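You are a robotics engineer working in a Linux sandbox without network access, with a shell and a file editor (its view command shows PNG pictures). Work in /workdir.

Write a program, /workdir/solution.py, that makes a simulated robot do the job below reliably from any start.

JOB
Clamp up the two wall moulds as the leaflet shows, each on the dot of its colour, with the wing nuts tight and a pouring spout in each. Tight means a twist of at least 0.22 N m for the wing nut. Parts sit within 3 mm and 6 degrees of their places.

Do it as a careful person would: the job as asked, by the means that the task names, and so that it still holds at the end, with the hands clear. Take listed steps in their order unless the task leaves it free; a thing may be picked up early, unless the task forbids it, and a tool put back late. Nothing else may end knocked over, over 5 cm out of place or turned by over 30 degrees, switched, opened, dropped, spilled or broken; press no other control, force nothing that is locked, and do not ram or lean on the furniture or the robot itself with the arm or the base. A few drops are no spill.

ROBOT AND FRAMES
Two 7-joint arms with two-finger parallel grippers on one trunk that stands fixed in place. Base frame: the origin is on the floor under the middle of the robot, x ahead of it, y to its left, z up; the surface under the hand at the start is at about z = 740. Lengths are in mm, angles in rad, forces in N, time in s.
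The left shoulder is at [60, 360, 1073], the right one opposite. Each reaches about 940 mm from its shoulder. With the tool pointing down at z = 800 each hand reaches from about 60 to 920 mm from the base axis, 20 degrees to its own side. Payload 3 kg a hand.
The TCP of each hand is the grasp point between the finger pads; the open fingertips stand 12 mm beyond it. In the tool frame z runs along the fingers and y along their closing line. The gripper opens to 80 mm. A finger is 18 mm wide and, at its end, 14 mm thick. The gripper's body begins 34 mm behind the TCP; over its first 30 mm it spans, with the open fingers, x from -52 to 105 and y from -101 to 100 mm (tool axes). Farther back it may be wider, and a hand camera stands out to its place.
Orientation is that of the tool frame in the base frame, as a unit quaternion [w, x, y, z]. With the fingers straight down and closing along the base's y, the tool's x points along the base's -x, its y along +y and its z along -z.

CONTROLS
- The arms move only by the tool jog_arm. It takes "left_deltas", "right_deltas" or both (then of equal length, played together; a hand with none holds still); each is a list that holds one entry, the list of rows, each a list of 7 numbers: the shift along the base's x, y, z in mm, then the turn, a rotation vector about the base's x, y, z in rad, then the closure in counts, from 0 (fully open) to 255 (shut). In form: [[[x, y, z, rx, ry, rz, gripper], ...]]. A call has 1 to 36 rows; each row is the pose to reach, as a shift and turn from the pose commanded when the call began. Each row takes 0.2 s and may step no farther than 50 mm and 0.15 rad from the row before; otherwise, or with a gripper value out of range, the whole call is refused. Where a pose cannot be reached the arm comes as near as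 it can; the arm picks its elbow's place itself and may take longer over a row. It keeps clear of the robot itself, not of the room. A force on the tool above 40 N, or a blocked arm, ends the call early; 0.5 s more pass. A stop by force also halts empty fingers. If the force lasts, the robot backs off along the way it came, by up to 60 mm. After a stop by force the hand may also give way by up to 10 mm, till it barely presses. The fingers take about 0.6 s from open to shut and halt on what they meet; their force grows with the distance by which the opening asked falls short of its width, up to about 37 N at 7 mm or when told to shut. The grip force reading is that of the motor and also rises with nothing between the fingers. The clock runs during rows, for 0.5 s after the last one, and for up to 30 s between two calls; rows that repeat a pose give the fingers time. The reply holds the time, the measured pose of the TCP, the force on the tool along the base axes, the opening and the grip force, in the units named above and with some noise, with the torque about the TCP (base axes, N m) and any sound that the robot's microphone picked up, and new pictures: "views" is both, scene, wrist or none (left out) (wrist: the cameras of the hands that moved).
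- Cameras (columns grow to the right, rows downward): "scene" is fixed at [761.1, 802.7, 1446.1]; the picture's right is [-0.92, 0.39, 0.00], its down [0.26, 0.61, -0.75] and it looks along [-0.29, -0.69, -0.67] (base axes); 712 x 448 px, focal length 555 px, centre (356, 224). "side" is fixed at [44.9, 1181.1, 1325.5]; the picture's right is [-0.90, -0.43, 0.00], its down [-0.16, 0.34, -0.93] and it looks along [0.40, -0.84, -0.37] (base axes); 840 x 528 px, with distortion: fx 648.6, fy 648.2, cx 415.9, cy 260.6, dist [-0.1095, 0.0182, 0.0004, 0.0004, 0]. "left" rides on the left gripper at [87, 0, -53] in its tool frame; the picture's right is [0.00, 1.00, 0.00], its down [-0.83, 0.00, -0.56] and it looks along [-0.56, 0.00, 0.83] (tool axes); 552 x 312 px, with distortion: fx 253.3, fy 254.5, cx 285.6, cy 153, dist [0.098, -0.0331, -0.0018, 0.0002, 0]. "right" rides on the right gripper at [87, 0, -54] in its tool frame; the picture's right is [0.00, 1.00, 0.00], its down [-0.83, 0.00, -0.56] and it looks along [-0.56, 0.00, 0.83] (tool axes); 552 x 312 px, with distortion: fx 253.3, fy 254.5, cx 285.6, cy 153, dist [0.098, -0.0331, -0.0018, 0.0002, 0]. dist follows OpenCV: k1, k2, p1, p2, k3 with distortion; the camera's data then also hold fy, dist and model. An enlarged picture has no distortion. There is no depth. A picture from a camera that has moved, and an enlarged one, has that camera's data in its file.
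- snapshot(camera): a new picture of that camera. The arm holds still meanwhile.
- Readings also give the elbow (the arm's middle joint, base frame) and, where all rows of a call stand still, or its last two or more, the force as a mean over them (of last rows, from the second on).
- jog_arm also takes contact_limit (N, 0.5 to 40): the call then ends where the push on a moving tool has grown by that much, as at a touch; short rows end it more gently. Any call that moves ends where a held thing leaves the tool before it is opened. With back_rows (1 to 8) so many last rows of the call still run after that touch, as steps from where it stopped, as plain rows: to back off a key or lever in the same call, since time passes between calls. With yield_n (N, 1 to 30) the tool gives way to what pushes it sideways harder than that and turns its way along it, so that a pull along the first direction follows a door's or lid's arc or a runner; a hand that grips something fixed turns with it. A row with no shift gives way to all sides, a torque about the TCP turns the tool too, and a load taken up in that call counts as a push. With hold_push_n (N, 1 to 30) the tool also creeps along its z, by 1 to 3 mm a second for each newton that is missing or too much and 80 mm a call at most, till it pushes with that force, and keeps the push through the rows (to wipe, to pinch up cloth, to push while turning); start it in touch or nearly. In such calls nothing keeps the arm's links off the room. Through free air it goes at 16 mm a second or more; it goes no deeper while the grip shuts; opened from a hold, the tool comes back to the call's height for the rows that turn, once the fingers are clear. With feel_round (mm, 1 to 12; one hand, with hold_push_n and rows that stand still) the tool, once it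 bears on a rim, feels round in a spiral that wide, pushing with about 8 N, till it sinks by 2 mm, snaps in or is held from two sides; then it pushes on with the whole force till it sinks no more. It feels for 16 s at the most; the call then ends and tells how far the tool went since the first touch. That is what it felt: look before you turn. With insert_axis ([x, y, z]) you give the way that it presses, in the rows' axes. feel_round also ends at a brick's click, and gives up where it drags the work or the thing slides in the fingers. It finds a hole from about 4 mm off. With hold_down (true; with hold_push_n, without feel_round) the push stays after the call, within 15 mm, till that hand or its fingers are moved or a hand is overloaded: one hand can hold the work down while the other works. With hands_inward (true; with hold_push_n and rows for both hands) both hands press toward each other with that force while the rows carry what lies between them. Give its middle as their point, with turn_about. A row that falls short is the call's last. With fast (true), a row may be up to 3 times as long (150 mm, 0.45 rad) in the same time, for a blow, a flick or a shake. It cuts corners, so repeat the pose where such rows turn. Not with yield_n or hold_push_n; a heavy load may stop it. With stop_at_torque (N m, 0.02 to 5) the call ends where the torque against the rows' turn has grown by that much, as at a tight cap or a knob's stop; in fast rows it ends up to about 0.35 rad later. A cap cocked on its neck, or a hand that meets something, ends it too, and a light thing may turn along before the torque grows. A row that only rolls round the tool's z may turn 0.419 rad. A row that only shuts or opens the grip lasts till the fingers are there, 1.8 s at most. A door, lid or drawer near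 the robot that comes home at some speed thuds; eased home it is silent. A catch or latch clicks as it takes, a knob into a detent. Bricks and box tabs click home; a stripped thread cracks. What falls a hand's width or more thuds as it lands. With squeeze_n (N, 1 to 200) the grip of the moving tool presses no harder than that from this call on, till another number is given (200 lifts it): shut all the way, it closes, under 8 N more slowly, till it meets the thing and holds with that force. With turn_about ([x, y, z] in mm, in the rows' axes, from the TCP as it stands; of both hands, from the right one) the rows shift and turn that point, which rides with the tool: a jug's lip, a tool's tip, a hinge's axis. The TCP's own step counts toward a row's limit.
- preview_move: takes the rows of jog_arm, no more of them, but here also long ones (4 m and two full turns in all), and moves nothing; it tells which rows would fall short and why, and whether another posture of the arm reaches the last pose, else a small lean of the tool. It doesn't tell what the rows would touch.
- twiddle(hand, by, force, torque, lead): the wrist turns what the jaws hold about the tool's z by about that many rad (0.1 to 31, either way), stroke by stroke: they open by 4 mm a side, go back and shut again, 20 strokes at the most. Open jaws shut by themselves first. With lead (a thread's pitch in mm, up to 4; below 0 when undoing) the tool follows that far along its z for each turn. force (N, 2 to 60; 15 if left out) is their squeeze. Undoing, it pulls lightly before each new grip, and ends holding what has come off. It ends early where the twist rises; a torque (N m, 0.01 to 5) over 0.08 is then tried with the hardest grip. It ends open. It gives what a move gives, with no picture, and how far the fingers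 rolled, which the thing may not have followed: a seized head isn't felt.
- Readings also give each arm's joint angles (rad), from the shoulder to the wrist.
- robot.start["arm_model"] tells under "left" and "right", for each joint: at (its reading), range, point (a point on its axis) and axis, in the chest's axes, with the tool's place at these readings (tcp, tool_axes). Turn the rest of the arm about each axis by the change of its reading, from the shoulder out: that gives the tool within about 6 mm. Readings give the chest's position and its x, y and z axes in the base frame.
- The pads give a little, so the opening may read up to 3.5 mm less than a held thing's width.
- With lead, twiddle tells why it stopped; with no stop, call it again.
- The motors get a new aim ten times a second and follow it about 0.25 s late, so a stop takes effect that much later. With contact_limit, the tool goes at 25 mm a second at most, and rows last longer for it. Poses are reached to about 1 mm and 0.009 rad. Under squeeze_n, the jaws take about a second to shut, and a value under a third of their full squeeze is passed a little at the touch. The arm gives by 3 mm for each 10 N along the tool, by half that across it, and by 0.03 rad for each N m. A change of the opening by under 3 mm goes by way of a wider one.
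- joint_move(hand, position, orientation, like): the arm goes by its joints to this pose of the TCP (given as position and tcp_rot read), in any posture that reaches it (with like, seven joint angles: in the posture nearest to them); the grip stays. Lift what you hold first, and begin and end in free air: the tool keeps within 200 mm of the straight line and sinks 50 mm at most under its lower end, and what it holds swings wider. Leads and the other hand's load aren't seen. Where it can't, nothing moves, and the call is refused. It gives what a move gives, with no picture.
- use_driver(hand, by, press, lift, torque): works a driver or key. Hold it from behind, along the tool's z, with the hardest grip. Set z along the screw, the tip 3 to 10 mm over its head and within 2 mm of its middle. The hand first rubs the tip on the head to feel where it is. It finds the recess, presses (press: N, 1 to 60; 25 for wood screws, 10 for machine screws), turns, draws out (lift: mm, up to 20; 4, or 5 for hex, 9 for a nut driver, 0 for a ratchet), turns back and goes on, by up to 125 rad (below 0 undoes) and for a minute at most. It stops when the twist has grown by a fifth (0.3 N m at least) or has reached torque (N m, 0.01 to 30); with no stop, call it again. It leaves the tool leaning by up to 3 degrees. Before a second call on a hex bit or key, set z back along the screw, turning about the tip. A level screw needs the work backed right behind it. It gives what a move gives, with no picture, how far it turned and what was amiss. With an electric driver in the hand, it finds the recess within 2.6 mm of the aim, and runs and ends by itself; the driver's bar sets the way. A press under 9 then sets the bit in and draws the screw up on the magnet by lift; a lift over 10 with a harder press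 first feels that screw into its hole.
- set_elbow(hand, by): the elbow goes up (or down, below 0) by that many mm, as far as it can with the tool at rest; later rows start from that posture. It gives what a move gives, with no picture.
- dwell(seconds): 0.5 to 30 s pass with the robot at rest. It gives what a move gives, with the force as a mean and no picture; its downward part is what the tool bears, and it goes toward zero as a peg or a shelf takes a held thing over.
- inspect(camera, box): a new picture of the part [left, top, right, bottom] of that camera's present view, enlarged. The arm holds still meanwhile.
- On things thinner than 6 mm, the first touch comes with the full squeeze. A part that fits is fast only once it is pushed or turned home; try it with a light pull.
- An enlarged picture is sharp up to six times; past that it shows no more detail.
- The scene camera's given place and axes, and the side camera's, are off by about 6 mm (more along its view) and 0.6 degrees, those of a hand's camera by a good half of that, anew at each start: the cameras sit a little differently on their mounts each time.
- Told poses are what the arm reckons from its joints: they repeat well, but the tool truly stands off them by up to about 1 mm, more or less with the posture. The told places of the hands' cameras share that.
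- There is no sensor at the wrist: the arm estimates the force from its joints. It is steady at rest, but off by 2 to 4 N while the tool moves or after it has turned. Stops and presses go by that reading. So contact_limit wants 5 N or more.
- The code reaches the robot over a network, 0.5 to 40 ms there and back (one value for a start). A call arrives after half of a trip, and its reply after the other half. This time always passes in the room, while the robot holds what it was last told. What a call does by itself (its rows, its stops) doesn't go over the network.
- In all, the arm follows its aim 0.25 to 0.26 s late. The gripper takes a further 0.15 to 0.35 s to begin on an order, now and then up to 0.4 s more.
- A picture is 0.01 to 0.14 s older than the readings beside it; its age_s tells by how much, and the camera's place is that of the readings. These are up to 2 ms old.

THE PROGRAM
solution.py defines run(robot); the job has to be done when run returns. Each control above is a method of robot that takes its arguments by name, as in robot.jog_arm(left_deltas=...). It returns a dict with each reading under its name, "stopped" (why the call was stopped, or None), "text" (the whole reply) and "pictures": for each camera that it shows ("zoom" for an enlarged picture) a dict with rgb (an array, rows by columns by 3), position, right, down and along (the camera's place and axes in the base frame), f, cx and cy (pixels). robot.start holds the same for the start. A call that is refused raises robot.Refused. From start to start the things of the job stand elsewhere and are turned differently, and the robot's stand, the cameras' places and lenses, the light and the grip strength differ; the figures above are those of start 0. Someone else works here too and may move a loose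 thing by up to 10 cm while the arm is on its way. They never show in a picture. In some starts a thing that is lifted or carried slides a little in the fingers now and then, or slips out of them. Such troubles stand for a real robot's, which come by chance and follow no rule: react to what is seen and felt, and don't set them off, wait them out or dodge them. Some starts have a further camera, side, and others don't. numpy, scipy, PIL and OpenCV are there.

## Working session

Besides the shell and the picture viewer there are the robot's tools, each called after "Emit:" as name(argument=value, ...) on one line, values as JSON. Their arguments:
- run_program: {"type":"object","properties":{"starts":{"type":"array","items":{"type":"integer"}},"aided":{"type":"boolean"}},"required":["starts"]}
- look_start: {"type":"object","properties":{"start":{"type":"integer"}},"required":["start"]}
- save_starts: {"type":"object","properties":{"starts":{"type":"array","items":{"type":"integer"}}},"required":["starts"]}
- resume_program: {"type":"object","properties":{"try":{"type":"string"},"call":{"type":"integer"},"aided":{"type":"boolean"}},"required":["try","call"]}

Start 0 reads:
clock: 0.0
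left_position: [549.2, 312.3, 1088.1]
left_tcp_rot: [0.0, 0.0, 1.0, 0.0]
left_wrist_force: [0.0, 0.0, 0.0]
left_ft_torque: [0.0, 0.0, 0.0]
left_opening: 80.1
left_grip_force: 0.1
left_joint angles: [0.009, -0.18, 0.084, 2.229, 0.017, 1.091, 0.084]
left_elbow: [83.9, 352.9, 1399.0]
right_position: [568.8, -267.8, 1011.7]
right_tcp_rot: [0.0, -0.001, 1.0, 0.0]
right_wrist_force: [0.0, 0.0, 0.0]
right_ft_torque: [0.0, 0.0, 0.0]
right_opening: 80.1
right_grip_force: 0.1
right_joint angles: [0.099, -0.021, 0.079, 2.257, 0.002, 0.906, 0.176]
right_elbow: [134.9, -346.0, 1390.9]
chest position: [-0.2, 0.0, 1072.9]
chest axes: [[1.0, 0.0004, 0.0], [-0.0004, 1.0, 0.0], [0.0, 0.0, 1.0]]
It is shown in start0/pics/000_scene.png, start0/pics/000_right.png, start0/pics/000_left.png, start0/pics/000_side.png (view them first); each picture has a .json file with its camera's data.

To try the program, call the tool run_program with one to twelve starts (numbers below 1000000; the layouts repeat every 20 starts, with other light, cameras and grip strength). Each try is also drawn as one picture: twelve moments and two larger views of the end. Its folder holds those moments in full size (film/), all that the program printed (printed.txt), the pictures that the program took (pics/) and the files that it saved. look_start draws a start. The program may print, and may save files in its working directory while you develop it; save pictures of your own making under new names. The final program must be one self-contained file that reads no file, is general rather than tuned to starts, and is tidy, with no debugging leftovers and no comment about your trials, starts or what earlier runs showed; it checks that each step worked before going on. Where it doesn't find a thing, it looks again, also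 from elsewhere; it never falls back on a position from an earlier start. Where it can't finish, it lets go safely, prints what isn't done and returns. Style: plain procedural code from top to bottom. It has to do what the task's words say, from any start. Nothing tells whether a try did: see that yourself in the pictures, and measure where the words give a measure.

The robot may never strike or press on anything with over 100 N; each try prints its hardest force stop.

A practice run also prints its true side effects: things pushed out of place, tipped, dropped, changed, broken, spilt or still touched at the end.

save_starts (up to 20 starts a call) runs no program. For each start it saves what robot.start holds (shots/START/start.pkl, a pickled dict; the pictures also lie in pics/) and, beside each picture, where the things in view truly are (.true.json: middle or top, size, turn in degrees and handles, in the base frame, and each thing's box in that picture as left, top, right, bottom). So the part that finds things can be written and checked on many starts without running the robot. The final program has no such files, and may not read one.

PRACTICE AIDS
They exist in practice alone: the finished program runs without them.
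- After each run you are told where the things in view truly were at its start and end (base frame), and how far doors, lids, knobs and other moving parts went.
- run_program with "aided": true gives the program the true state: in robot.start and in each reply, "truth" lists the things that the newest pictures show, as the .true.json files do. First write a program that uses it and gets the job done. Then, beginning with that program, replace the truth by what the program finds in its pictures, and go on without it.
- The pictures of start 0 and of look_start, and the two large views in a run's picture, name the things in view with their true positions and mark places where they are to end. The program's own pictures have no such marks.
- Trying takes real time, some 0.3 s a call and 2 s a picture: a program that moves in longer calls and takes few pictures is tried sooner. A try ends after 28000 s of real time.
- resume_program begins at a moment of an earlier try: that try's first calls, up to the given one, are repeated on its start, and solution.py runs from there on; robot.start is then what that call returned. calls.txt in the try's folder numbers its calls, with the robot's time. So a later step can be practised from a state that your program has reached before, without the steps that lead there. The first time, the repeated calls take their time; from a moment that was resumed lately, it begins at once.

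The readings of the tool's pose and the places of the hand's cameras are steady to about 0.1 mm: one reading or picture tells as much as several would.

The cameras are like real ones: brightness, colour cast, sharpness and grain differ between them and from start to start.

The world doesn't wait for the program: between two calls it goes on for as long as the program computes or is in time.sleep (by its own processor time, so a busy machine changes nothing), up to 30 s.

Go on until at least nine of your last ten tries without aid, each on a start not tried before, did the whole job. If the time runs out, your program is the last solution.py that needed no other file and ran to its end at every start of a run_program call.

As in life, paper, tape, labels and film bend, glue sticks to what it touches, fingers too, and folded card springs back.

```bash
cd /workdir; ls -laR . | head -50; cat start0/pics/*.json; nproc; free -g
```

```text
.:
total 16
drwxr-xr-x  4 agent agent 4096 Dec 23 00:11 .
drwxr-xr-x 22 root  root  4096 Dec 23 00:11 ..
drwxr-xr-x  2 agent agent 4096 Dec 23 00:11 pics
drwxr-xr-x  3 agent agent 4096 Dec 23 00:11 start0

./pics:
total 8
drwxr-xr-x 2 agent agent 4096 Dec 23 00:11 .
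drwxr-xr-x 4 agent agent 4096 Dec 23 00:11 ..

./start0:
total 12
drwxr-xr-x 3 agent agent 4096 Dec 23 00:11 .
drwxr-xr-x 4 agent agent 4096 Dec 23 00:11 ..
drwxr-xr-x 2 agent agent 4096 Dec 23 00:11 pics

./start0/pics:
total 1540
drwxr-xr-x 2 agent agent   4096 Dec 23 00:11 .
drwxr-xr-x 3 agent agent   4096 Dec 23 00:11 ..
-rw-r--r-- 1 agent agent    271 Jan  1  1970 000_left.json
-rw-r--r-- 1 agent agent 228894 Jan  1  1970 000_left.png
-rw-r--r-- 1 agent agent    272 Jan  1  1970 000_right.json
-rw-r--r-- 1 agent agent 242623 Jan  1  1970 000_right.png
-rw-r--r-- 1 agent agent    196 Jan  1  1970 000_scene.json
-rw-r--r-- 1 agent agent 505905 Jan  1  1970 000_scene.png
-rw-r--r-- 1 agent agent    273 Jan  1  1970 000_side.json
-rw-r--r-- 1 agent agent 566984 Jan  1  1970 000_side.png
{"position": [462.8, 312.5, 1141.5], "right": [-0.001, 1.0, -0.0001], "down": [0.8265, 0.0009, 0.5629], "along": [0.5629, 0.0004, -0.8265], "f": 253.3, "cx": 285.6, "cy": 153.0, "fy": 254.5, "dist": [0.098, -0.0331, -0.0018, 0.0002, 0], "model": "radial", "age_s": 0.022}{"position": [482.4, -268.0, 1064.9], "right": [-0.0021, 1.0, 0.0005], "down": [0.8271, 0.0015, 0.5621], "along": [0.5621, 0.0015, -0.8271], "f": 253.3, "cx": 285.6, "cy": 153.0, "fy": 254.5, "dist": [0.098, -0.0331, -0.0018, 0.0002, 0], "model": "radial", "age_s": 0.032}{"position": [761.1, 802.7, 1446.1], "right": [-0.9193, 0.3937, 0.0], "down": [0.2622, 0.6123, -0.7459], "along": [-0.2936, -0.6857, -0.6661], "f": 555.0, "cx": 356.0, "cy": 224.0, "age_s": 0.026}{"position": [44.9, 1181.1, 1325.5], "right": [-0.9046, -0.4263, 0.0], "down": [-0.1593, 0.338, -0.9276], "along": [0.3954, -0.839, -0.3737], "f": 648.6, "cx": 415.9, "cy": 260.6, "fy": 648.2, "dist": [-0.1095, 0.0182, 0.0004, 0.0004, 0], "model": "radial", "age_s":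 0.032}2
               total        used        free      shared  buff/cache   available
Mem:               3           0           3           0           0           3
Swap:              0           0           0
```

View /workdir/start0/pics/000_scene.png

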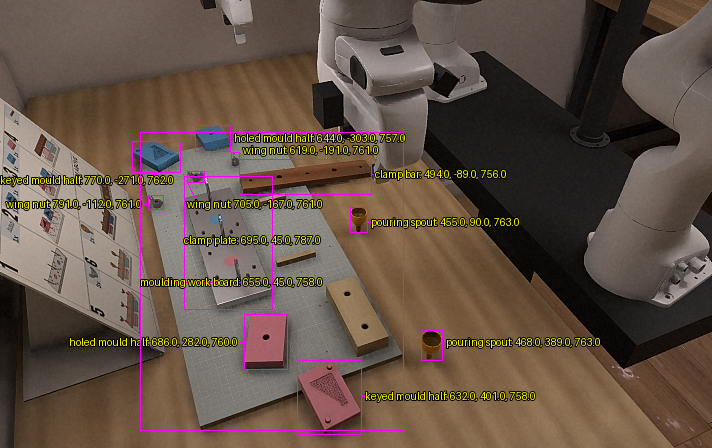

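View /workdir/start0/pics/000_right.png

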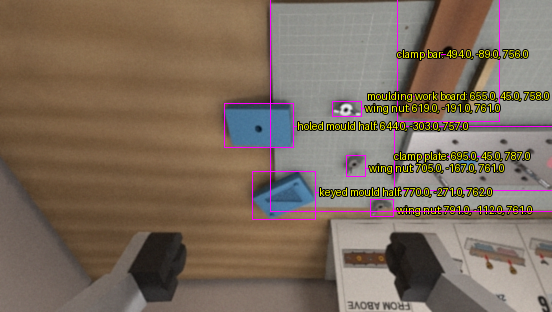

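View /workdir/start0/pics/000_left.png

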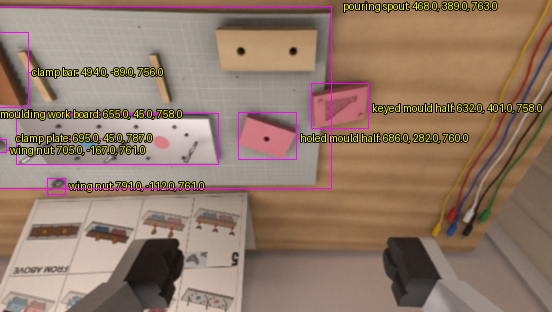

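View /workdir/start0/pics/000_side.png

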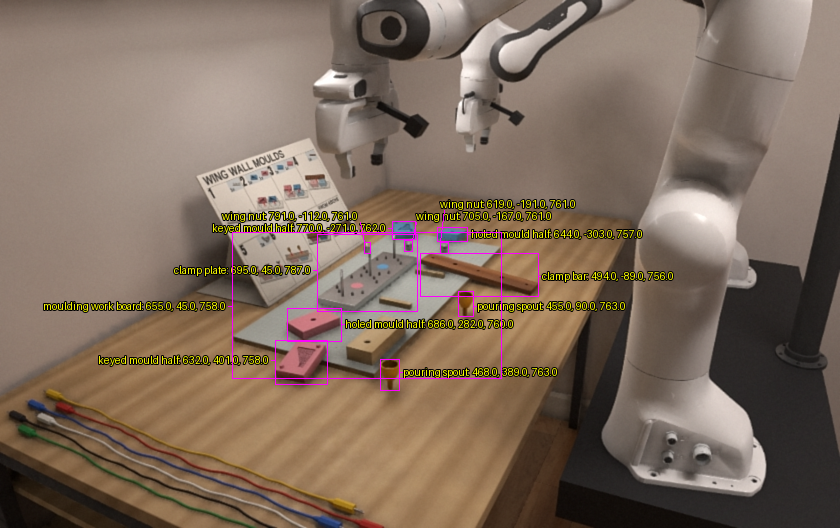

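Emit:
save_starts(starts=[0,1,2,3,4,5,6,7,8,9,10,11,12,13,14,15,16,17,18,19])

```text
shots/0: start.pkl, pics/000_scene.true.json, pics/000_right.true.json, pics/000_left.true.json, pics/000_side.true.json
shots/1: start.pkl, pics/000_scene.true.json, pics/000_right.true.json, pics/000_left.true.json, pics/000_side.true.json
shots/2: start.pkl, pics/000_scene.true.json, pics/000_right.true.json, pics/000_left.true.json, pics/000_side.true.json
shots/3: start.pkl, pics/000_scene.true.json, pics/000_right.true.json, pics/000_left.true.json, pics/000_side.true.json
shots/4: start.pkl, pics/000_scene.true.json, pics/000_right.true.json, pics/000_left.true.json, pics/000_side.true.json
shots/5: start.pkl, pics/000_scene.true.json, pics/000_right.true.json, pics/000_left.true.json, pics/000_side.true.json
shots/6: start.pkl, pics/000_scene.true.json, pics/000_right.true.json, pics/000_left.true.json, pics/000_side.true.json
shots/7: start.pkl, pics/000_scene.true.json, pics/000_right.true.json, pics/000_left.true.json, pics/000_side.true.json
shots/8: start.pkl, pics/000_scene.true.json, pics/000_right.true.json, pics/000_left.true.json, pics/000_side.true.json
shots/9: start.pkl, pics/000_scene.true.json, pics/000_right.true.json, pics/000_left.true.json, pics/000_side.true.json
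shots/10: start.pkl, pics/000_scene.true.json, pics/000_right.true.json, pics/000_left.true.json, pics/000_side.true.json
shots/11: start.pkl, pics/000_scene.true.json, pics/000_right.true.json, pics/000_left.true.json, pics/000_side.true.json
shots/12: start.pkl, pics/000_scene.true.json, pics/000_right.true.json, pics/000_left.true.json, pics/000_side.true.json
shots/13: start.pkl, pics/000_scene.true.json, pics/000_right.true.json, pics/000_left.true.json, pics/000_side.true.json
shots/14: start.pkl, pics/000_scene.true.json, pics/000_right.true.json, pics/000_left.true.json, pics/000_side.true.json
shots/15: start.pkl, pics/000_scene.true.json, pics/000_right.true.json, pics/000_left.true.json, pics/000_side.true.json
shots/16: start.pkl, pics/000_scene.true.json, pics/000_right.true.json, pics/000_left.true.json, pics/000_side.true.json
shots/17: start.pkl, pics/000_scene.true.json, pics/000_right.true.json, pics/000_left.true.json, pics/000_side.true.json
shots/18: start.pkl, pics/000_scene.true.json, pics/000_right.true.json, pics/000_left.true.json, pics/000_side.true.json
shots/19: start.pkl, pics/000_scene.true.json, pics/000_right.true.json, pics/000_left.true.json, pics/000_side.true.json
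```

```bash
cd /workdir; ls -R shots | head -40; cat shots/0/pics/*scene.true.json; python3 -c "
import pickle
d=pickle.load(open('shots/0/start.pkl','rb'))
for k,v in d.items():
    if k!='pictures': print(k,':',v)
for k,v in d['pictures'].items(): print(k,{a:(b if a!='rgb' else b.shape) for a,b in v.items()})
"; python3 -c "import cv2,scipy,numpy,sys;print(cv2.__version__,scipy.__version__,numpy.__version__,sys.version)"; pip list 2>/dev/null
```

```text
shots:
0
1
10
11
12
13
14
15
16
17
18
19
2
3
4
5
6
7
8
9

shots/0:
pics
start.pkl

shots/0/pics:
000_left.json
000_left.png
000_left.true.json
000_right.json
000_right.png
000_right.true.json
000_scene.json
000_scene.png
000_scene.true.json
000_side.json
000_side.png
000_side.true.json

{"time_s": 0.0, "things": [{"name": "clamp plate", "centre": [695.0, 45.0, 787.0], "size": [290.0, 90.0, 72.0], "yaw": -90.0, "tilt": 0, "foot_top_z": [751.0, 823.0], "box": [184, 176, 272, 309]}, {"name": "keyed mould half", "centre": [632.0, 401.0, 758.0], "size": [85.0, 55.0, 23.0], "yaw": -84.0, "tilt": 9, "foot_top_z": [740.0, 777.0], "box": [297, 360, 361, 434]}, {"name": "holed mould half", "centre": [686.0, 282.0, 760.0], "size": [85.0, 55.0, 18.0], "yaw": -111.0, "tilt": 0, "foot_top_z": [751.0, 769.0], "box": [244, 314, 287, 369]}, {"name": "pouring spout", "centre": [455.0, 90.0, 763.0], "size": [30.0, 29.0, 46.0], "yaw": -10.0, "tilt": 0, "foot_top_z": [740.0, 786.0], "box": [350, 207, 367, 232]}, {"name": "keyed mould half", "centre": [770.0, -271.0, 762.0], "size": [85.0, 55.0, 23.0], "yaw": -60.0, "tilt": 0, "foot_top_z": [751.0, 774.0], "box": [132, 141, 180, 172]}, {"name": "holed mould half", "centre": [644.0, -303.0, 757.0], "size": [85.0, 55.0, 18.0], "yaw": 95.0, "tilt": 10, "foot_top_z": [740.0, 774.0], "box": [195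, 125, 230, 151]}, {"name": "pouring spout", "centre": [468.0, 389.0, 763.0], "size": [30.0, 29.0, 46.0], "yaw": -84.0, "tilt": 0, "foot_top_z": [740.0, 786.0], "box": [421, 330, 442, 360]}, {"name": "clamp bar", "centre": [494.0, -89.0, 756.0], "size": [270.0, 50.0, 12.0], "yaw": -4.0, "tilt": 4, "foot_top_z": [740.0, 772.0], "box": [239, 159, 371, 194]}, {"name": "wing nut", "centre": [705.0, -167.0, 761.0], "size": [36.0, 16.0, 20.0], "yaw": 145.0, "tilt": 0, "foot_top_z": [751.0, 771.0], "box": [187, 171, 204, 182]}, {"name": "wing nut", "centre": [791.0, -112.0, 761.0], "size": [36.0, 16.0, 20.0], "yaw": 125.0, "tilt": 0, "foot_top_z": [751.0, 771.0], "box": [148, 195, 163, 209]}, {"name": "wing nut", "centre": [619.0, -191.0, 761.0], "size": [36.0, 16.0, 20.0], "yaw": 82.0, "tilt": 0, "foot_top_z": [751.0, 771.0], "box": [231, 152, 239, 167]}, {"name": "moulding work board", "centre": [655.0, 45.0, 758.0], "size": [660.0, 300.0, 37.0], "yaw": -90.0, "tilt": 0, "foot_top_z": [740.0, 777.0], "box": [140, 132, 403, 430]}]}stopped : None
text : clock: 0.0
left_position: [549.2, 312.3, 1088.1]
left_tcp_rot: [0.0, 0.0, 1.0, 0.0]
left_wrist_force: [0.0, 0.0, 0.0]
left_ft_torque: [0.0, 0.0, 0.0]
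left_opening: 80.1
left_grip_force: 0.1
left_joint angles: [0.009, -0.18, 0.084, 2.229, 0.017, 1.091, 0.084]
left_elbow: [83.9, 352.9, 1399.0]
right_position: [568.8, -267.8, 1011.7]
right_tcp_rot: [0.0, -0.001, 1.0, 0.0]
right_wrist_force: [0.0, 0.0, 0.0]
right_ft_torque: [0.0, 0.0, 0.0]
right_opening: 80.1
right_grip_force: 0.1
right_joint angles: [0.099, -0.021, 0.079, 2.257, 0.002, 0.906, 0.176]
right_elbow: [134.9, -346.0, 1390.9]
chest position: [-0.2, 0.0, 1072.9]
chest axes: [[1.0, 0.0004, 0.0], [-0.0004, 1.0, 0.0], [0.0, 0.0, 1.0]]
clock : 0.0
left_position : [549.2, 312.3, 1088.1]
left_tcp_rot : [0.0, 0.0, 1.0, 0.0]
left_wrist_force : [0.0, 0.0, 0.0]
left_ft_torque : [0.0, 0.0, 0.0]
left_opening : 80.1
left_grip_force : 0.1
left_joint angles : [0.009, -0.18, 0.084, 2.229, 0.017, 1.091, 0.084]
left_elbow : [83.9, 352.9, 1399.0]
right_position : [568.8, -267.8, 1011.7]
right_tcp_rot : [0.0, -0.001, 1.0, 0.0]
right_wrist_force : [0.0, 0.0, 0.0]
right_ft_torque : [0.0, 0.0, 0.0]
right_opening : 80.1
right_grip_force : 0.1
right_joint angles : [0.099, -0.021, 0.079, 2.257, 0.002, 0.906, 0.176]
right_elbow : [134.9, -346.0, 1390.9]
chest position : [-0.2, 0.0, 1072.9]
chest axes : [[1.0, 0.0004, 0.0], [-0.0004, 1.0, 0.0], [0.0, 0.0, 1.0]]
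arm_model : {'left': {'at': [0.00942, -0.18047, 0.08378, 2.22966, 0.0178, 1.09118, 0.08395], 'range': [[-2.86234, 2.86234], [-1.72788, 1.72788], [-2.86234, 2.86234], [0.10472, 3.03687], [-2.86234, 2.86234], [-0.57596, 3.12414], [-3.64774, 2.07694]], 'point': [[60.0, 360.0, 0.0], [60.0, 360.0, 0.0], [3.3, 360.5, 310.9], [84.1, 352.9, 325.6], [461.4, 319.7, 221.9], [461.4, 319.7, 221.9], [549.2, 312.2, 115.0]], 'axis': [[0.0, 0.0, -1.0], [0.0095, 1.0, 0.0], [0.1795, -0.0017, -0.9837], [0.0918, 0.9957, 0.015], [-0.8844, 0.0746, 0.4607], [0.0836, 0.9965, -0.0007], [-0.0007, 0.0008, 1.0]], 'slides': [False, False, False, False, False, False, False], 'tcp': [549.3, 312.1, 15.0], 'tool_axes': [[-1.0, -0.0001, -0.0007], [-0.0001, 1.0, -0.0008], [0.0007, -0.0008, -1.0]]}, 'right': {'at': [0.09948, -0.02129, 0.07924, 2.25706, 0.00209, 0.906, 0.17663], 'range': [[-2.86234, 2.86234], [-1.72788, 1.72788], [-2.86234, 2.86234], [0.10472, 3.03687], [-2.86234, 2.86234], [-0.57596, 3.12414], [-3.64774, 2.07694]], 'point': [[60.0, -360.0, 0.0], [60.0, -360.0, 0.0], [53.3, -360.7, 315.9], [134.5, -346.0, 317.7], [482.0, -283.6, 145.7], [482.0, -283.6, 145.7], [568.6, -268.0, 38.6]], 'axis': [[0.0, 0.0, 1.0], [-0.0993, 0.9951, 0.0], [-0.0212, -0.0021, 0.9998], [-0.1777, 0.9841, -0.0017], [0.7746, 0.1388, -0.617], [-0.1765, 0.9843, -0.0001], [-0.0002, -0.0001, -1.0]], 'slides': [False, False, False, False, False, False, False], 'tcp': [568.6, -268.1, -61.4], 'tool_axes': [[-1.0, -0.0007, 0.0002], [-0.0007, 1.0, -0.0001], [-0.0002, -0.0001, -1.0]]}}
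scene {'position': array([ 761.1,  802.7, 1446.1]), 'right': array([-0.9193,  0.3937,  0.    ]), 'down': array([ 0.2622,  0.6123, -0.7459]), 'along': array([-0.2936, -0.6857, -0.6661]), 'f': 555.0, 'cx': 356.0, 'cy': 224.0, 'age_s': 0.026, 'rgb': (448, 712, 3)}
right {'position': array([ 482.4, -268. , 1064.9]), 'right': array([-2.1e-03,  1.0e+00,  5.0e-04]), 'down': array([0.8271, 0.0015, 0.5621]), 'along': array([ 0.5621,  0.0015, -0.8271]), 'f': 253.3, 'cx': 285.6, 'cy': 153.0, 'fy': 254.5, 'dist': array([ 0.098 , -0.0331, -0.0018,  0.0002,  0.    ]), 'model': 'radial', 'age_s': 0.032, 'rgb': (312, 552, 3)}
left {'position': array([ 462.8,  312.5, 1141.5]), 'right': array([-1.e-03,  1.e+00, -1.e-04]), 'down': array([0.8265, 0.0009, 0.5629]), 'along': array([ 5.629e-01,  4.000e-04, -8.265e-01]), 'f': 253.3, 'cx': 285.6, 'cy': 153.0, 'fy': 254.5, 'dist': array([ 0.098 , -0.0331, -0.0018,  0.0002,  0.    ]), 'model': 'radial', 'age_s': 0.022, 'rgb': (312, 552, 3)}
side {'position': array([  44.9, 1181.1, 1325.5]), 'right': array([-0.9046, -0.4263,  0.    ]), 'down': array([-0.1593,  0.338 , -0.9276]), 'along': array([ 0.3954, -0.839 , -0.3737]), 'f': 648.6, 'cx': 415.9, 'cy': 260.6, 'fy': 648.2, 'dist': array([-0.1095,  0.0182,  0.0004,  0.0004,  0.    ]), 'model': 'radial', 'age_s': 0.032, 'rgb': (528, 840, 3)}
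4.12.0 1.16.1 2.3.5 3.13.15 (main, Aug  5 2026, 12:25:43) [GCC 15.3.0]
```

```bash
cd /workdir; mkdir -p tools view; cat > tools/mont.py <<'E'
import sys
from PIL import Image, ImageDraw
def mont(files,out,cols,scale=1.0,labels=None):
    ims=[Image.open(f).convert('RGB') if isinstance(f,str) else f for f in files]
    ims=[i.resize((int(i.width*scale),int(i.height*scale)),Image.LANCZOS) for i in ims]
    w=max(i.width for i in ims);h=max(i.height for i in ims)
    rows=(len(ims)+cols-1)//cols
    M=Image.new('RGB',(w*cols,h*rows))
    for k,i in enumerate(ims):
        M.paste(i,((k%cols)*w,(k//cols)*h))
        t=labels[k] if labels else (files[k] if isinstance(files[k],str) else str(k))
        ImageDraw.Draw(M).text(((k%cols)*w+3,(k//cols)*h+3),t[-40:],fill=(0,255,0))
    M.save(out)
if __name__=='__main__':
    mont(sys.argv[4:],sys.argv[1],int(sys.argv[2]),float(sys.argv[3]))
E
python3 tools/mont.py view/a.png 3 0.85 shots/{0,1,2,3,4,5,6,7,8}/pics/000_scene.png
python3 tools/mont.py view/b.png 3 0.85 shots/{9,10,11,12,13,14,15,16,17,18,19}/pics/000_scene.png
python3 - <<'E'
import json,glob,pickle
for s in range(20):
    T={}
    for f in glob.glob(f'shots/{s}/pics/*.true.json'):
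        for t in json.load(open(f))['things']:
            T[(t['name'],tuple(t['centre']))]=t
    d=pickle.load(open(f'shots/{s}/start.pkl','rb'))
    print('---',s,d['left_position'],d['right_position'],d['chest position'],d['chest axes'][0],list(d['pictures']),d['pictures']['scene']['position'])
    for k in sorted(T):
        t=T[k];print('  ',t['name'][:11],*[int(x) for x in t['centre']],'|',*[int(x) for x in t['size']],'|',t['yaw'],t['tilt'],t['foot_top_z'],{a:b for a,b in t.items() if a not in('name','centre','size','yaw','tilt','foot_top_z','box')} or '')
E
```

```text
--- 0 [549.2, 312.3, 1088.1] [568.8, -267.8, 1011.7] [-0.2, 0.0, 1072.9] [1.0, 0.0004, 0.0] ['scene', 'right', 'left', 'side'] [ 761.1  802.7 1446.1]
   clamp bar 494 -89 756 | 270 50 12 | -4.0 4 [740.0, 772.0] 
   clamp plate 695 45 787 | 290 90 72 | -90.0 0 [751.0, 823.0] 
   holed mould 644 -303 757 | 85 55 18 | 95.0 10 [740.0, 774.0] 
   holed mould 686 282 760 | 85 55 18 | -111.0 0 [751.0, 769.0] 
   keyed mould 632 401 758 | 85 55 23 | -84.0 9 [740.0, 777.0] 
   keyed mould 770 -271 762 | 85 55 23 | -60.0 0 [751.0, 774.0] 
   moulding wo 655 45 758 | 660 300 37 | -90.0 0 [740.0, 777.0] 
   pouring spo 455 90 763 | 30 29 46 | -10.0 0 [740.0, 786.0] 
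   pouring spo 468 389 763 | 30 29 46 | -84.0 0 [740.0, 786.0] 
   wing nut 619 -191 761 | 36 16 20 | 82.0 0 [751.0, 771.0] 
   wing nut 705 -167 761 | 36 16 20 | 145.0 0 [751.0, 771.0] 
   wing nut 791 -112 761 | 36 16 20 | 125.0 0 [751.0, 771.0] 
--- 1 [601.8, 312.3, 1034.3] [507.4, -168.4, 1042.1] [0.0, 0.1, 1072.9] [1.0, 0.0, 0.0] ['scene', 'right', 'left', 'side'] [ 673.9 -497.6 1650.7]
   clamp bar 589 50 769 | 270 50 12 | -91.0 0 [763.0, 775.0] 
   clamp plate 744 98 787 | 290 90 72 | -89.0 0 [751.0, 823.0] 
   holed mould 483 -131 756 | 85 55 18 | 92.0 14 [740.0, 772.0] 
   holed mould 487 154 756 | 85 55 18 | 87.0 14 [740.0, 771.0] 
   keyed mould 574 410 758 | 85 55 23 | -142.0 8 [740.0, 776.0] 
   keyed mould 744 -255 762 | 85 55 23 | -81.0 0 [751.0, 774.0] 
   moulding le 925 83 873 | 420 193 265 | -90.0 0 [740.0, 1005.0] 
   moulding wo 654 49 758 | 660 300 37 | -91.0 0 [740.0, 777.0] 
   pouring spo 449 242 763 | 30 29 46 | 175.0 0 [740.0, 786.0] 
   pouring spo 649 42 774 | 30 29 46 | 144.0 0 [751.0, 797.0] 
   wing nut 510 -265 761 | 36 16 20 | 120.0 0 [751.0, 771.0] 
   wing nut 516 17 761 | 36 16 20 | -164.0 0 [751.0, 771.0] 
   wing nut 763 -153 761 | 36 16 20 | -74.0 0 [751.0, 771.0] 
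--- 2 [455.8, 243.6, 1055.0] [495.4, -143.2, 1022.6] [0.0, 0.1, 1072.8] [1.0, 0.0004, 0.0] ['scene', 'right', 'left', 'side'] [ 402.6  833.6 1362.9]
   clamp bar 590 95 769 | 270 50 12 | -90.0 0 [763.0, 775.0] 
   clamp plate 717 71 787 | 290 90 72 | 77.0 0 [751.0, 823.0] 
   holed mould 461 -142 755 | 85 55 18 | -127.0 7 [740.0, 769.0] 
   holed mould 473 340 755 | 85 55 18 | 74.0 9 [740.0, 770.0] 
   keyed mould 631 -269 751 | 85 55 23 | 5.0 0 [740.0, 763.0] 
   keyed mould 817 360 759 | 85 55 23 | -91.0 17 [740.0, 778.0] 
   moulding wo 655 95 758 | 660 300 37 | -90.0 0 [740.0, 777.0] 
   pouring spo 477 208 763 | 30 29 46 | -116.0 0 [740.0, 786.0] 
   pouring spo 747 409 774 | 30 29 46 | -179.0 0 [751.0, 797.0] 
   wing nut 454 131 750 | 36 16 20 | -67.0 0 [740.0, 760.0] 
   wing nut 485 20 750 | 36 16 20 | 166.0 0 [740.0, 760.0] 
   wing nut 525 101 761 | 36 16 20 | -61.0 0 [751.0, 771.0] 
--- 3 [453.8, 244.1, 1037.1] [538.6, -218.7, 1050.5] [-0.1, -0.0, 1073.1] [1.0, 0.0, 0.0] ['scene', 'right', 'left', 'side'] [ 357.8 1014.  1720.7]
   clamp bar 690 95 769 | 270 50 12 | -90.0 0 [763.0, 775.0] 
   clamp plate 795 95 787 | 290 90 72 | -90.0 0 [751.0, 823.0] 
   holed mould 597 49 758 | 85 55 18 | -120.0 12 [740.0, 777.0] 
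   holed mould 827 402 760 | 85 55 18 | 137.0 0 [751.0, 769.0] 
   keyed mould 673 458 757 | 85 55 23 | 12.0 9 [740.0, 774.0] 
   keyed mould 883 -176 762 | 85 55 23 | 153.0 0 [751.0, 774.0] 
   moulding wo 755 95 758 | 660 300 37 | -90.0 0 [740.0, 777.0] 
   pouring spo 647 250 763 | 30 29 46 | 173.0 70 [736.0, 790.0] 
   pouring spo 728 338 774 | 30 29 46 | 18.0 0 [751.0, 797.0] 
   wing nut 709 -106 761 | 36 16 20 | 98.0 0 [751.0, 771.0] 
   wing nut 735 -197 761 | 36 16 20 | 142.0 0 [751.0, 771.0] 
   wing nut 752 -270 750 | 36 16 20 | 0.0 0 [740.0, 760.0] 
--- 4 [563.6, 175.5, 1094.5] [507.6, -221.1, 1093.6] [0.1, 0.0, 1073.2] [1.0, 0.0, 0.0] ['scene', 'right', 'left', 'side'] [ 749.  -591.4 1615. ]
   clamp bar 590 -55 769 | 270 50 12 | -90.0 0 [763.0, 775.0] 
   clamp plate 695 -55 787 | 290 90 72 | -90.0 0 [751.0, 823.0] 
   holed mould 588 -417 755 | 85 55 18 | 90.0 9 [740.0, 771.0] 
   holed mould 670 298 757 | 85 55 18 | 59.0 9 [740.0, 773.0] 
   keyed mould 461 78 757 | 85 55 23 | 65.0 12 [740.0, 774.0] 
   keyed mould 694 -274 762 | 85 55 23 | 15.0 0 [751.0, 774.0] 
   moulding wo 655 -55 758 | 660 300 37 | -90.0 0 [740.0, 777.0] 
   pouring spo 578 304 763 | 30 29 46 | 134.0 0 [740.0, 786.0] 
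   pouring spo 788 97 774 | 30 29 46 | 36.0 0 [751.0, 797.0] 
   wing nut 488 -306 748 | 36 16 20 | 81.0 90 [734.0, 761.0] 
   wing nut 521 -82 761 | 36 16 20 | 140.0 0 [751.0, 771.0] 
   wing nut 694 -412 750 | 36 16 20 | 63.0 0 [740.0, 760.0] 
--- 5 [501.2, 295.7, 1083.4] [630.9, -238.2, 1026.0] [-0.2, 0.1, 1073.1] [1.0, 0.0, 0.0] ['scene', 'right', 'left', 'side'] [ 665.9  588.3 1610.8]
   clamp bar 429 174 746 | 270 50 12 | 91.0 0 [740.0, 752.0] 
   clamp plate 695 45 787 | 290 90 72 | -90.0 0 [751.0, 823.0] 
   holed mould 642 386 758 | 85 55 18 | 143.0 11 [740.0, 776.0] 
   holed mould 723 -208 760 | 85 55 18 | 143.0 0 [751.0, 769.0] 
   keyed mould 628 -323 758 | 85 55 23 | 78.0 8 [740.0, 775.0] 
   keyed mould 786 350 762 | 85 55 23 | 144.0 0 [751.0, 774.0] 
   moulding wo 655 45 758 | 660 300 37 | -90.0 0 [740.0, 777.0] 
   pouring spo 611 35 774 | 30 29 46 | -28.0 0 [751.0, 797.0] 
   pouring spo 713 263 774 | 30 29 46 | 110.0 0 [751.0, 797.0] 
   wing nut 486 -60 750 | 36 16 20 | 132.0 0 [740.0, 760.0] 
   wing nut 543 185 761 | 36 16 20 | -170.0 0 [751.0, 771.0] 
   wing nut 775 -72 761 | 36 16 20 | 61.0 0 [751.0, 771.0] 
--- 6 [648.2, 251.8, 1051.3] [563.9, -247.8, 1063.3] [0.1, 0.1, 1072.9] [1.0, 0.0004, 0.0] ['scene', 'right', 'left', 'side'] [ 726.4 -544.7 1612.9]
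   clamp bar 538 34 756 | 270 50 12 | 4.0 4 [740.0, 772.0] 
   clamp plate 745 -5 787 | 290 90 72 | -90.0 0 [751.0, 823.0] 
   holed mould 529 -97 756 | 85 55 18 | 125.0 9 [740.0, 772.0] 
   holed mould 696 344 756 | 85 55 18 | 8.0 13 [740.0, 772.0] 
   keyed mould 508 158 751 | 85 55 23 | 55.0 0 [740.0, 763.0] 
   keyed mould 722 -237 762 | 85 55 23 | -156.0 0 [751.0, 774.0] 
   moulding le 968 44 873 | 420 193 265 | -90.0 0 [740.0, 1005.0] 
   moulding wo 705 -5 758 | 660 300 37 | -90.0 0 [740.0, 777.0] 
   pouring spo 611 143 774 | 30 29 46 | -34.0 0 [751.0, 797.0] 
   pouring spo 807 208 774 | 30 29 46 | -97.0 0 [751.0, 797.0] 
   wing nut 540 -265 750 | 36 16 20 | -89.0 0 [740.0, 760.0] 
   wing nut 573 -360 747 | 36 16 20 | -3.0 125 [735.0, 759.0] 
   wing nut 838 -250 761 | 36 16 20 | 142.0 0 [751.0, 771.0] 
--- 7 [515.3, 272.6, 1048.0] [600.7, -192.4, 1090.6] [0.1, 0.0, 1072.9] [1.0, 0.0004, 0.0] ['scene', 'right', 'left', 'side'] [ 750.4  799.8 1887.3]
   clamp bar 595 187 756 | 270 50 12 | -171.0 4 [740.0, 773.0] 
   clamp plate 803 57 787 | 290 90 72 | 94.0 0 [751.0, 823.0] 
   holed mould 734 324 760 | 85 55 18 | -119.0 0 [751.0, 769.0] 
   holed mould 740 -195 760 | 85 55 18 | -90.0 0 [751.0, 769.0] 
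   keyed mould 623 -35 762 | 85 55 23 | 79.0 0 [751.0, 774.0] 
   keyed mould 880 303 762 | 85 55 23 | -80.0 0 [751.0, 774.0] 
   moulding wo 755 45 758 | 660 300 37 | -90.0 0 [740.0, 777.0] 
   pouring spo 565 98 763 | 30 29 46 | 129.0 0 [740.0, 786.0] 
   pouring spo 654 398 752 | 30 29 46 | 48.0 70 [726.0, 777.0] 
   wing nut 608 -199 761 | 36 16 20 | 110.0 0 [751.0, 771.0] 
   wing nut 702 -335 750 | 36 16 20 | -51.0 0 [740.0, 760.0] 
   wing nut 703 -25 761 | 36 16 20 | 154.0 0 [751.0, 771.0] 
--- 8 [552.9, 160.2, 1063.1] [586.1, -313.2, 1024.6] [0.0, -0.1, 1073.0] [1.0, 0.0004, 0.0] ['scene', 'right', 'left', 'side'] [ 692.   574.9 1559.3]
   clamp bar 590 -5 769 | 270 50 12 | -90.0 0 [763.0, 775.0] 
   clamp plate 695 -5 787 | 290 90 72 | -90.0 0 [751.0, 823.0] 
   holed mould 478 213 755 | 85 55 18 | 90.0 12 [740.0, 769.0] 
   holed mould 520 -389 749 | 85 55 18 | -121.0 0 [740.0, 758.0] 
   keyed mould 652 -276 762 | 85 55 23 | -169.0 0 [751.0, 774.0] 
   keyed mould 700 334 760 | 85 55 23 | -6.0 17 [740.0, 781.0] 
   moulding wo 655 -5 758 | 660 300 37 | -90.0 0 [740.0, 777.0] 
   pouring spo 653 251 774 | 30 29 46 | -1.0 0 [751.0, 797.0] 
   pouring spo 786 140 774 | 30 29 46 | 144.0 0 [751.0, 797.0] 
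   wing nut 478 7 747 | 36 16 20 | 91.0 125 [735.0, 759.0] 
   wing nut 747 -349 750 | 36 16 20 | -48.0 0 [740.0, 760.0] 
   wing nut 773 -64 761 | 36 16 20 | -127.0 0 [751.0, 771.0] 
--- 9 [516.3, 229.0, 1024.9] [597.3, -207.2, 1085.1] [-0.0, 0.0, 1072.9] [1.0, 0.0004, 0.0] ['scene', 'right', 'left', 'side'] [ 963.9  774.  1362.5]
   clamp bar 495 131 753 | 270 50 12 | -131.0 4 [740.0, 766.0] 
   clamp plate 745 95 787 | 290 90 72 | -90.0 0 [751.0, 823.0] 
   holed mould 567 -267 749 | 85 55 18 | -14.0 0 [740.0, 758.0] 
   holed mould 678 439 757 | 85 55 18 | -165.0 13 [740.0, 774.0] 
   keyed mould 708 318 762 | 85 55 23 | -40.0 0 [751.0, 774.0] 
   keyed mould 849 -182 762 | 85 55 23 | 101.0 0 [751.0, 774.0] 
   moulding wo 705 95 758 | 660 300 37 | -90.0 0 [740.0, 777.0] 
   pouring spo 537 432 763 | 30 29 46 | -40.0 0 [740.0, 786.0] 
   pouring spo 825 207 774 | 30 29 46 | -135.0 0 [751.0, 797.0] 
   wing nut 622 -75 761 | 36 16 20 | 62.0 0 [751.0, 771.0] 
   wing nut 670 -269 750 | 36 16 20 | -71.0 0 [740.0, 760.0] 
   wing nut 832 -40 761 | 36 16 20 | 6.0 0 [751.0, 771.0] 
--- 10 [539.6, 213.5, 1045.9] [611.5, -171.7, 1100.5] [0.1, 0.1, 1072.9] [1.0, 0.0, 0.0] ['scene', 'right', 'left', 'side'] [ 368.9  799.6 1463. ]
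   clamp bar 590 45 769 | 270 50 12 | -90.0 0 [763.0, 775.0] 
   clamp plate 465 75 782 | 290 90 72 | 76.0 5 [739.0, 825.0] 
   holed mould 534 -216 760 | 85 55 18 | -139.0 0 [751.0, 769.0] 
   holed mould 719 237 760 | 85 55 18 | 28.0 0 [751.0, 769.0] 
   keyed mould 744 128 762 | 85 55 23 | 136.0 0 [751.0, 774.0] 
   keyed mould 757 -229 762 | 85 55 23 | -40.0 0 [751.0, 774.0] 
   moulding wo 655 45 758 | 660 300 37 | -90.0 0 [740.0, 777.0] 
   pouring spo 607 389 763 | 30 29 46 | 42.0 0 [740.0, 786.0] 
   pouring spo 665 61 774 | 30 29 46 | 179.0 0 [751.0, 797.0] 
   wing nut 674 -18 761 | 36 16 20 | 22.0 0 [751.0, 771.0] 
   wing nut 727 15 761 | 36 16 20 | -72.0 0 [751.0, 771.0] 
   wing nut 773 -8 761 | 36 16 20 | -63.0 0 [751.0, 771.0] 
--- 11 [611.3, 235.9, 1026.3] [568.2, -325.9, 1013.7] [-0.0, -0.0, 1072.9] [1.0, 0.0004, 0.0] ['scene', 'right', 'left', 'side'] [ 359.5  676.  1481.1]
   clamp bar 590 -5 769 | 270 50 12 | -90.0 0 [763.0, 775.0] 
   clamp plate 695 -5 787 | 290 90 72 | -90.0 0 [751.0, 823.0] 
   holed mould 469 -292 755 | 85 55 18 | 127.0 8 [740.0, 770.0] 
   holed mould 630 352 756 | 85 55 18 | 139.0 8 [740.0, 772.0] 
   keyed mould 596 -250 762 | 85 55 23 | 24.0 0 [751.0, 774.0] 
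   keyed mould 665 226 762 | 85 55 23 | -79.0 0 [751.0, 774.0] 
   moulding le 936 -4 873 | 420 193 265 | -91.0 0 [740.0, 1005.0] 
   moulding wo 655 -5 758 | 660 300 37 | -90.0 0 [740.0, 777.0] 
   pouring spo 476 307 763 | 30 29 46 | 117.0 0 [740.0, 786.0] 
   pouring spo 536 352 763 | 30 29 46 | 12.0 0 [740.0, 786.0] 
   wing nut 529 -35 761 | 36 16 20 | -122.0 0 [751.0, 771.0] 
   wing nut 596 -376 750 | 36 16 20 | 100.0 0 [740.0, 760.0] 
   wing nut 674 -244 761 | 36 16 20 | -103.0 0 [751.0, 771.0] 
--- 12 [499.1, 260.3, 1020.5] [544.2, -220.5, 1007.2] [-0.1, 0.1, 1073.1] [1.0, 0.0004, 0.0] ['scene', 'right', 'left', 'side'] [ 777.6  842.2 1373.7]
   clamp bar 640 95 769 | 270 50 12 | -90.0 0 [763.0, 775.0] 
   clamp plate 796 26 787 | 290 90 72 | -84.0 0 [751.0, 823.0] 
   holed mould 688 312 760 | 85 55 18 | -170.0 0 [751.0, 769.0] 
   holed mould 694 -209 760 | 85 55 18 | -42.0 0 [751.0, 769.0] 
   keyed mould 790 335 762 | 85 55 23 | -90.0 0 [751.0, 774.0] 
   keyed mould 793 -250 760 | 85 55 23 | -89.0 11 [740.0, 779.0] 
   moulding wo 705 95 758 | 660 300 37 | -90.0 0 [740.0, 777.0] 
   pouring spo 742 422 774 | 30 29 46 | -74.0 0 [751.0, 797.0] 
   pouring spo 853 370 774 | 30 29 46 | -54.0 0 [751.0, 797.0] 
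   wing nut 509 -137 750 | 36 16 20 | -37.0 0 [740.0, 760.0] 
   wing nut 525 59 750 | 36 16 20 | -93.0 0 [740.0, 760.0] 
   wing nut 560 -247 750 | 36 16 20 | 143.0 0 [740.0, 760.0] 
--- 13 [643.9, 143.1, 1045.5] [622.2, -272.9, 1015.5] [0.1, -0.0, 1072.8] [1.0, 0.0, 0.0] ['scene', 'right', 'left', 'side'] [ 508.2  725.6 1469.8]
   clamp bar 569 120 755 | 270 50 12 | -24.0 4 [740.0, 769.0] 
   clamp plate 795 45 787 | 290 90 72 | -90.0 0 [751.0, 823.0] 
   holed mould 555 342 749 | 85 55 18 | -18.0 0 [740.0, 758.0] 
   holed mould 702 -307 755 | 85 55 18 | 1.0 13 [740.0, 770.0] 
   keyed mould 762 334 762 | 85 55 23 | -157.0 0 [751.0, 774.0] 
   keyed mould 871 -230 762 | 85 55 23 | 96.0 0 [751.0, 774.0] 
   moulding le 1027 53 873 | 420 193 265 | -89.0 0 [740.0, 1005.0] 
   moulding wo 755 45 758 | 660 300 37 | -90.0 0 [740.0, 777.0] 
   pouring spo 583 -68 763 | 30 29 46 | -45.0 0 [740.0, 786.0] 
   pouring spo 598 266 763 | 30 29 46 | 149.0 0 [740.0, 786.0] 
   wing nut 577 -291 750 | 36 16 20 | -144.0 0 [740.0, 760.0] 
   wing nut 677 -242 761 | 36 16 20 | 170.0 0 [751.0, 771.0] 
   wing nut 904 -146 761 | 36 16 20 | 103.0 0 [751.0, 771.0] 
--- 14 [587.6, 295.0, 1074.4] [622.7, -198.2, 1099.3] [0.0, -0.1, 1072.9] [1.0, 0.0004, 0.0] ['scene', 'right', 'left', 'side'] [ 792.6  672.2 1520.1]
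   clamp bar 448 259 746 | 270 50 12 | 95.0 0 [740.0, 752.0] 
   clamp plate 695 95 787 | 290 90 72 | -90.0 0 [751.0, 823.0] 
   holed mould 468 22 755 | 85 55 18 | -66.0 8 [740.0, 770.0] 
   holed mould 629 380 760 | 85 55 18 | 62.0 0 [751.0, 769.0] 
   keyed mould 641 -122 762 | 85 55 23 | -64.0 0 [751.0, 774.0] 
   keyed mould 749 305 762 | 85 55 23 | 8.0 0 [751.0, 774.0] 
   moulding wo 655 95 758 | 660 300 37 | -90.0 0 [740.0, 777.0] 
   pouring spo 573 -4 774 | 30 29 46 | 77.0 0 [751.0, 797.0] 
   pouring spo 732 438 763 | 30 29 46 | -49.0 0 [740.0, 786.0] 
   wing nut 523 -219 761 | 36 16 20 | -66.0 0 [751.0, 771.0] 
   wing nut 617 -221 761 | 36 16 20 | 91.0 0 [751.0, 771.0] 
   wing nut 781 -163 761 | 36 16 20 | -69.0 0 [751.0, 771.0] 
--- 15 [584.9, 246.0, 997.1] [460.5, -275.4, 1086.2] [0.1, -0.1, 1073.2] [1.0, 0.0004, 0.0] ['scene', 'right', 'left', 'side'] [ 753.6 -437.5 1674.5]
   clamp bar 590 45 769 | 270 50 12 | -90.0 0 [763.0, 775.0] 
   clamp plate 712 133 787 | 290 90 72 | -73.0 0 [751.0, 823.0] 
   holed mould 466 168 755 | 85 55 18 | -154.0 7 [740.0, 770.0] 
   holed mould 507 52 760 | 85 55 18 | 105.0 0 [751.0, 769.0] 
   keyed mould 532 402 757 | 85 55 23 | -6.0 11 [740.0, 775.0] 
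   keyed mould 738 -270 762 | 85 55 23 | -73.0 0 [751.0, 774.0] 
   moulding le 923 11 873 | 420 193 265 | -89.0 0 [740.0, 1005.0] 
   moulding wo 655 45 758 | 660 300 37 | -90.0 0 [740.0, 777.0] 
   pouring spo 462 -40 763 | 30 29 46 | 14.0 0 [740.0, 786.0] 
   pouring spo 770 355 774 | 30 29 46 | -102.0 0 [751.0, 797.0] 
   wing nut 466 -200 750 | 36 16 20 | -20.0 0 [740.0, 760.0] 
   wing nut 491 -323 750 | 36 16 20 | -122.0 0 [740.0, 760.0] 
   wing nut 706 -154 761 | 36 16 20 | -60.0 0 [751.0, 771.0] 
--- 16 [522.1, 215.9, 1000.1] [630.1, -221.2, 1092.4] [0.0, 0.0, 1073.1] [1.0, 0.0004, 0.0] ['scene', 'right', 'left', 'side'] [ 244.6 1002.2 1632.2]
   clamp bar 590 45 769 | 270 50 12 | -90.0 0 [763.0, 775.0] 
   clamp plate 730 23 787 | 290 90 72 | 77.0 0 [751.0, 823.0] 
   holed mould 464 -202 755 | 85 55 18 | -144.0 7 [740.0, 770.0] 
   holed mould 641 324 760 | 85 55 18 | 40.0 0 [751.0, 769.0] 
   keyed mould 660 -307 759 | 85 55 23 | -112.0 9 [740.0, 778.0] 
   keyed mould 786 325 762 | 85 55 23 | -120.0 0 [751.0, 774.0] 
   moulding wo 655 45 758 | 660 300 37 | -90.0 0 [740.0, 777.0] 
   pouring spo 461 226 763 | 30 29 46 | 12.0 0 [740.0, 786.0] 
   pouring spo 476 115 763 | 30 29 46 | 96.0 0 [740.0, 786.0] 
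   wing nut 480 -44 750 | 36 16 20 | 35.0 0 [740.0, 760.0] 
   wing nut 518 -104 761 | 36 16 20 | 0.0 0 [751.0, 771.0] 
   wing nut 792 -228 761 | 36 16 20 | 27.0 0 [751.0, 771.0] 
--- 17 [506.9, 177.4, 1015.6] [598.0, -238.9, 1050.1] [-0.0, 0.1, 1073.0] [1.0, 0.0004, 0.0] ['scene', 'right', 'left', 'side'] [ 818.   566.6 1590. ]
   clamp bar 643 -2 769 | 270 50 12 | -90.0 0 [763.0, 775.0] 
   clamp plate 748 -2 787 | 290 90 72 | -90.0 0 [751.0, 823.0] 
   holed mould 550 -15 759 | 85 55 18 | -140.0 11 [740.0, 777.0] 
   holed mould 695 238 760 | 85 55 18 | -90.0 0 [751.0, 769.0] 
   keyed mould 816 298 762 | 85 55 23 | -165.0 0 [751.0, 774.0] 
   keyed mould 823 -248 762 | 85 55 23 | -90.0 0 [751.0, 774.0] 
   moulding wo 708 -2 758 | 660 300 37 | -90.0 0 [740.0, 777.0] 
   pouring spo 553 224 763 | 30 29 46 | -144.0 0 [740.0, 786.0] 
   pouring spo 677 326 774 | 30 29 46 | -15.0 0 [751.0, 797.0] 
   wing nut 497 -252 750 | 36 16 20 | -103.0 0 [740.0, 760.0] 
   wing nut 566 -285 761 | 36 16 20 | -111.0 0 [751.0, 771.0] 
   wing nut 712 -288 761 | 36 16 20 | -146.0 0 [751.0, 771.0] 
--- 18 [548.8, 423.6, 1017.0] [544.3, -91.3, 1028.2] [0.1, 0.1, 1073.0] [1.0, 0.0004, 0.0] ['scene', 'right', 'left', 'side'] [ 859.7  597.9 1629.6]
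   blue plug 440 742 746 | 12 12 51 | -91.0 90 [739.0, 753.0] 
   clamp bar 640 95 769 | 270 50 12 | -90.0 0 [763.0, 775.0] 
   clamp plate 745 95 787 | 290 90 72 | -90.0 0 [751.0, 823.0] 
   holed mould 504 416 749 | 85 55 18 | -59.0 0 [740.0, 758.0] 
   holed mould 742 -259 756 | 85 55 18 | -134.0 9 [740.0, 773.0] 
   keyed mould 552 -195 762 | 85 55 23 | -135.0 13 [740.0, 784.0] 
   keyed mould 832 382 762 | 85 55 23 | 123.0 0 [751.0, 774.0] 
   moulding wo 705 95 758 | 660 300 37 | -90.0 0 [740.0, 777.0] 
   pouring spo 667 309 774 | 30 29 46 | 1.0 0 [751.0, 797.0] 
   pouring spo 671 351 774 | 30 29 46 | -93.0 0 [751.0, 797.0] Traceback (most recent call last):
  File "<stdin>", line 10, in <module>
KeyError: 'size'
```

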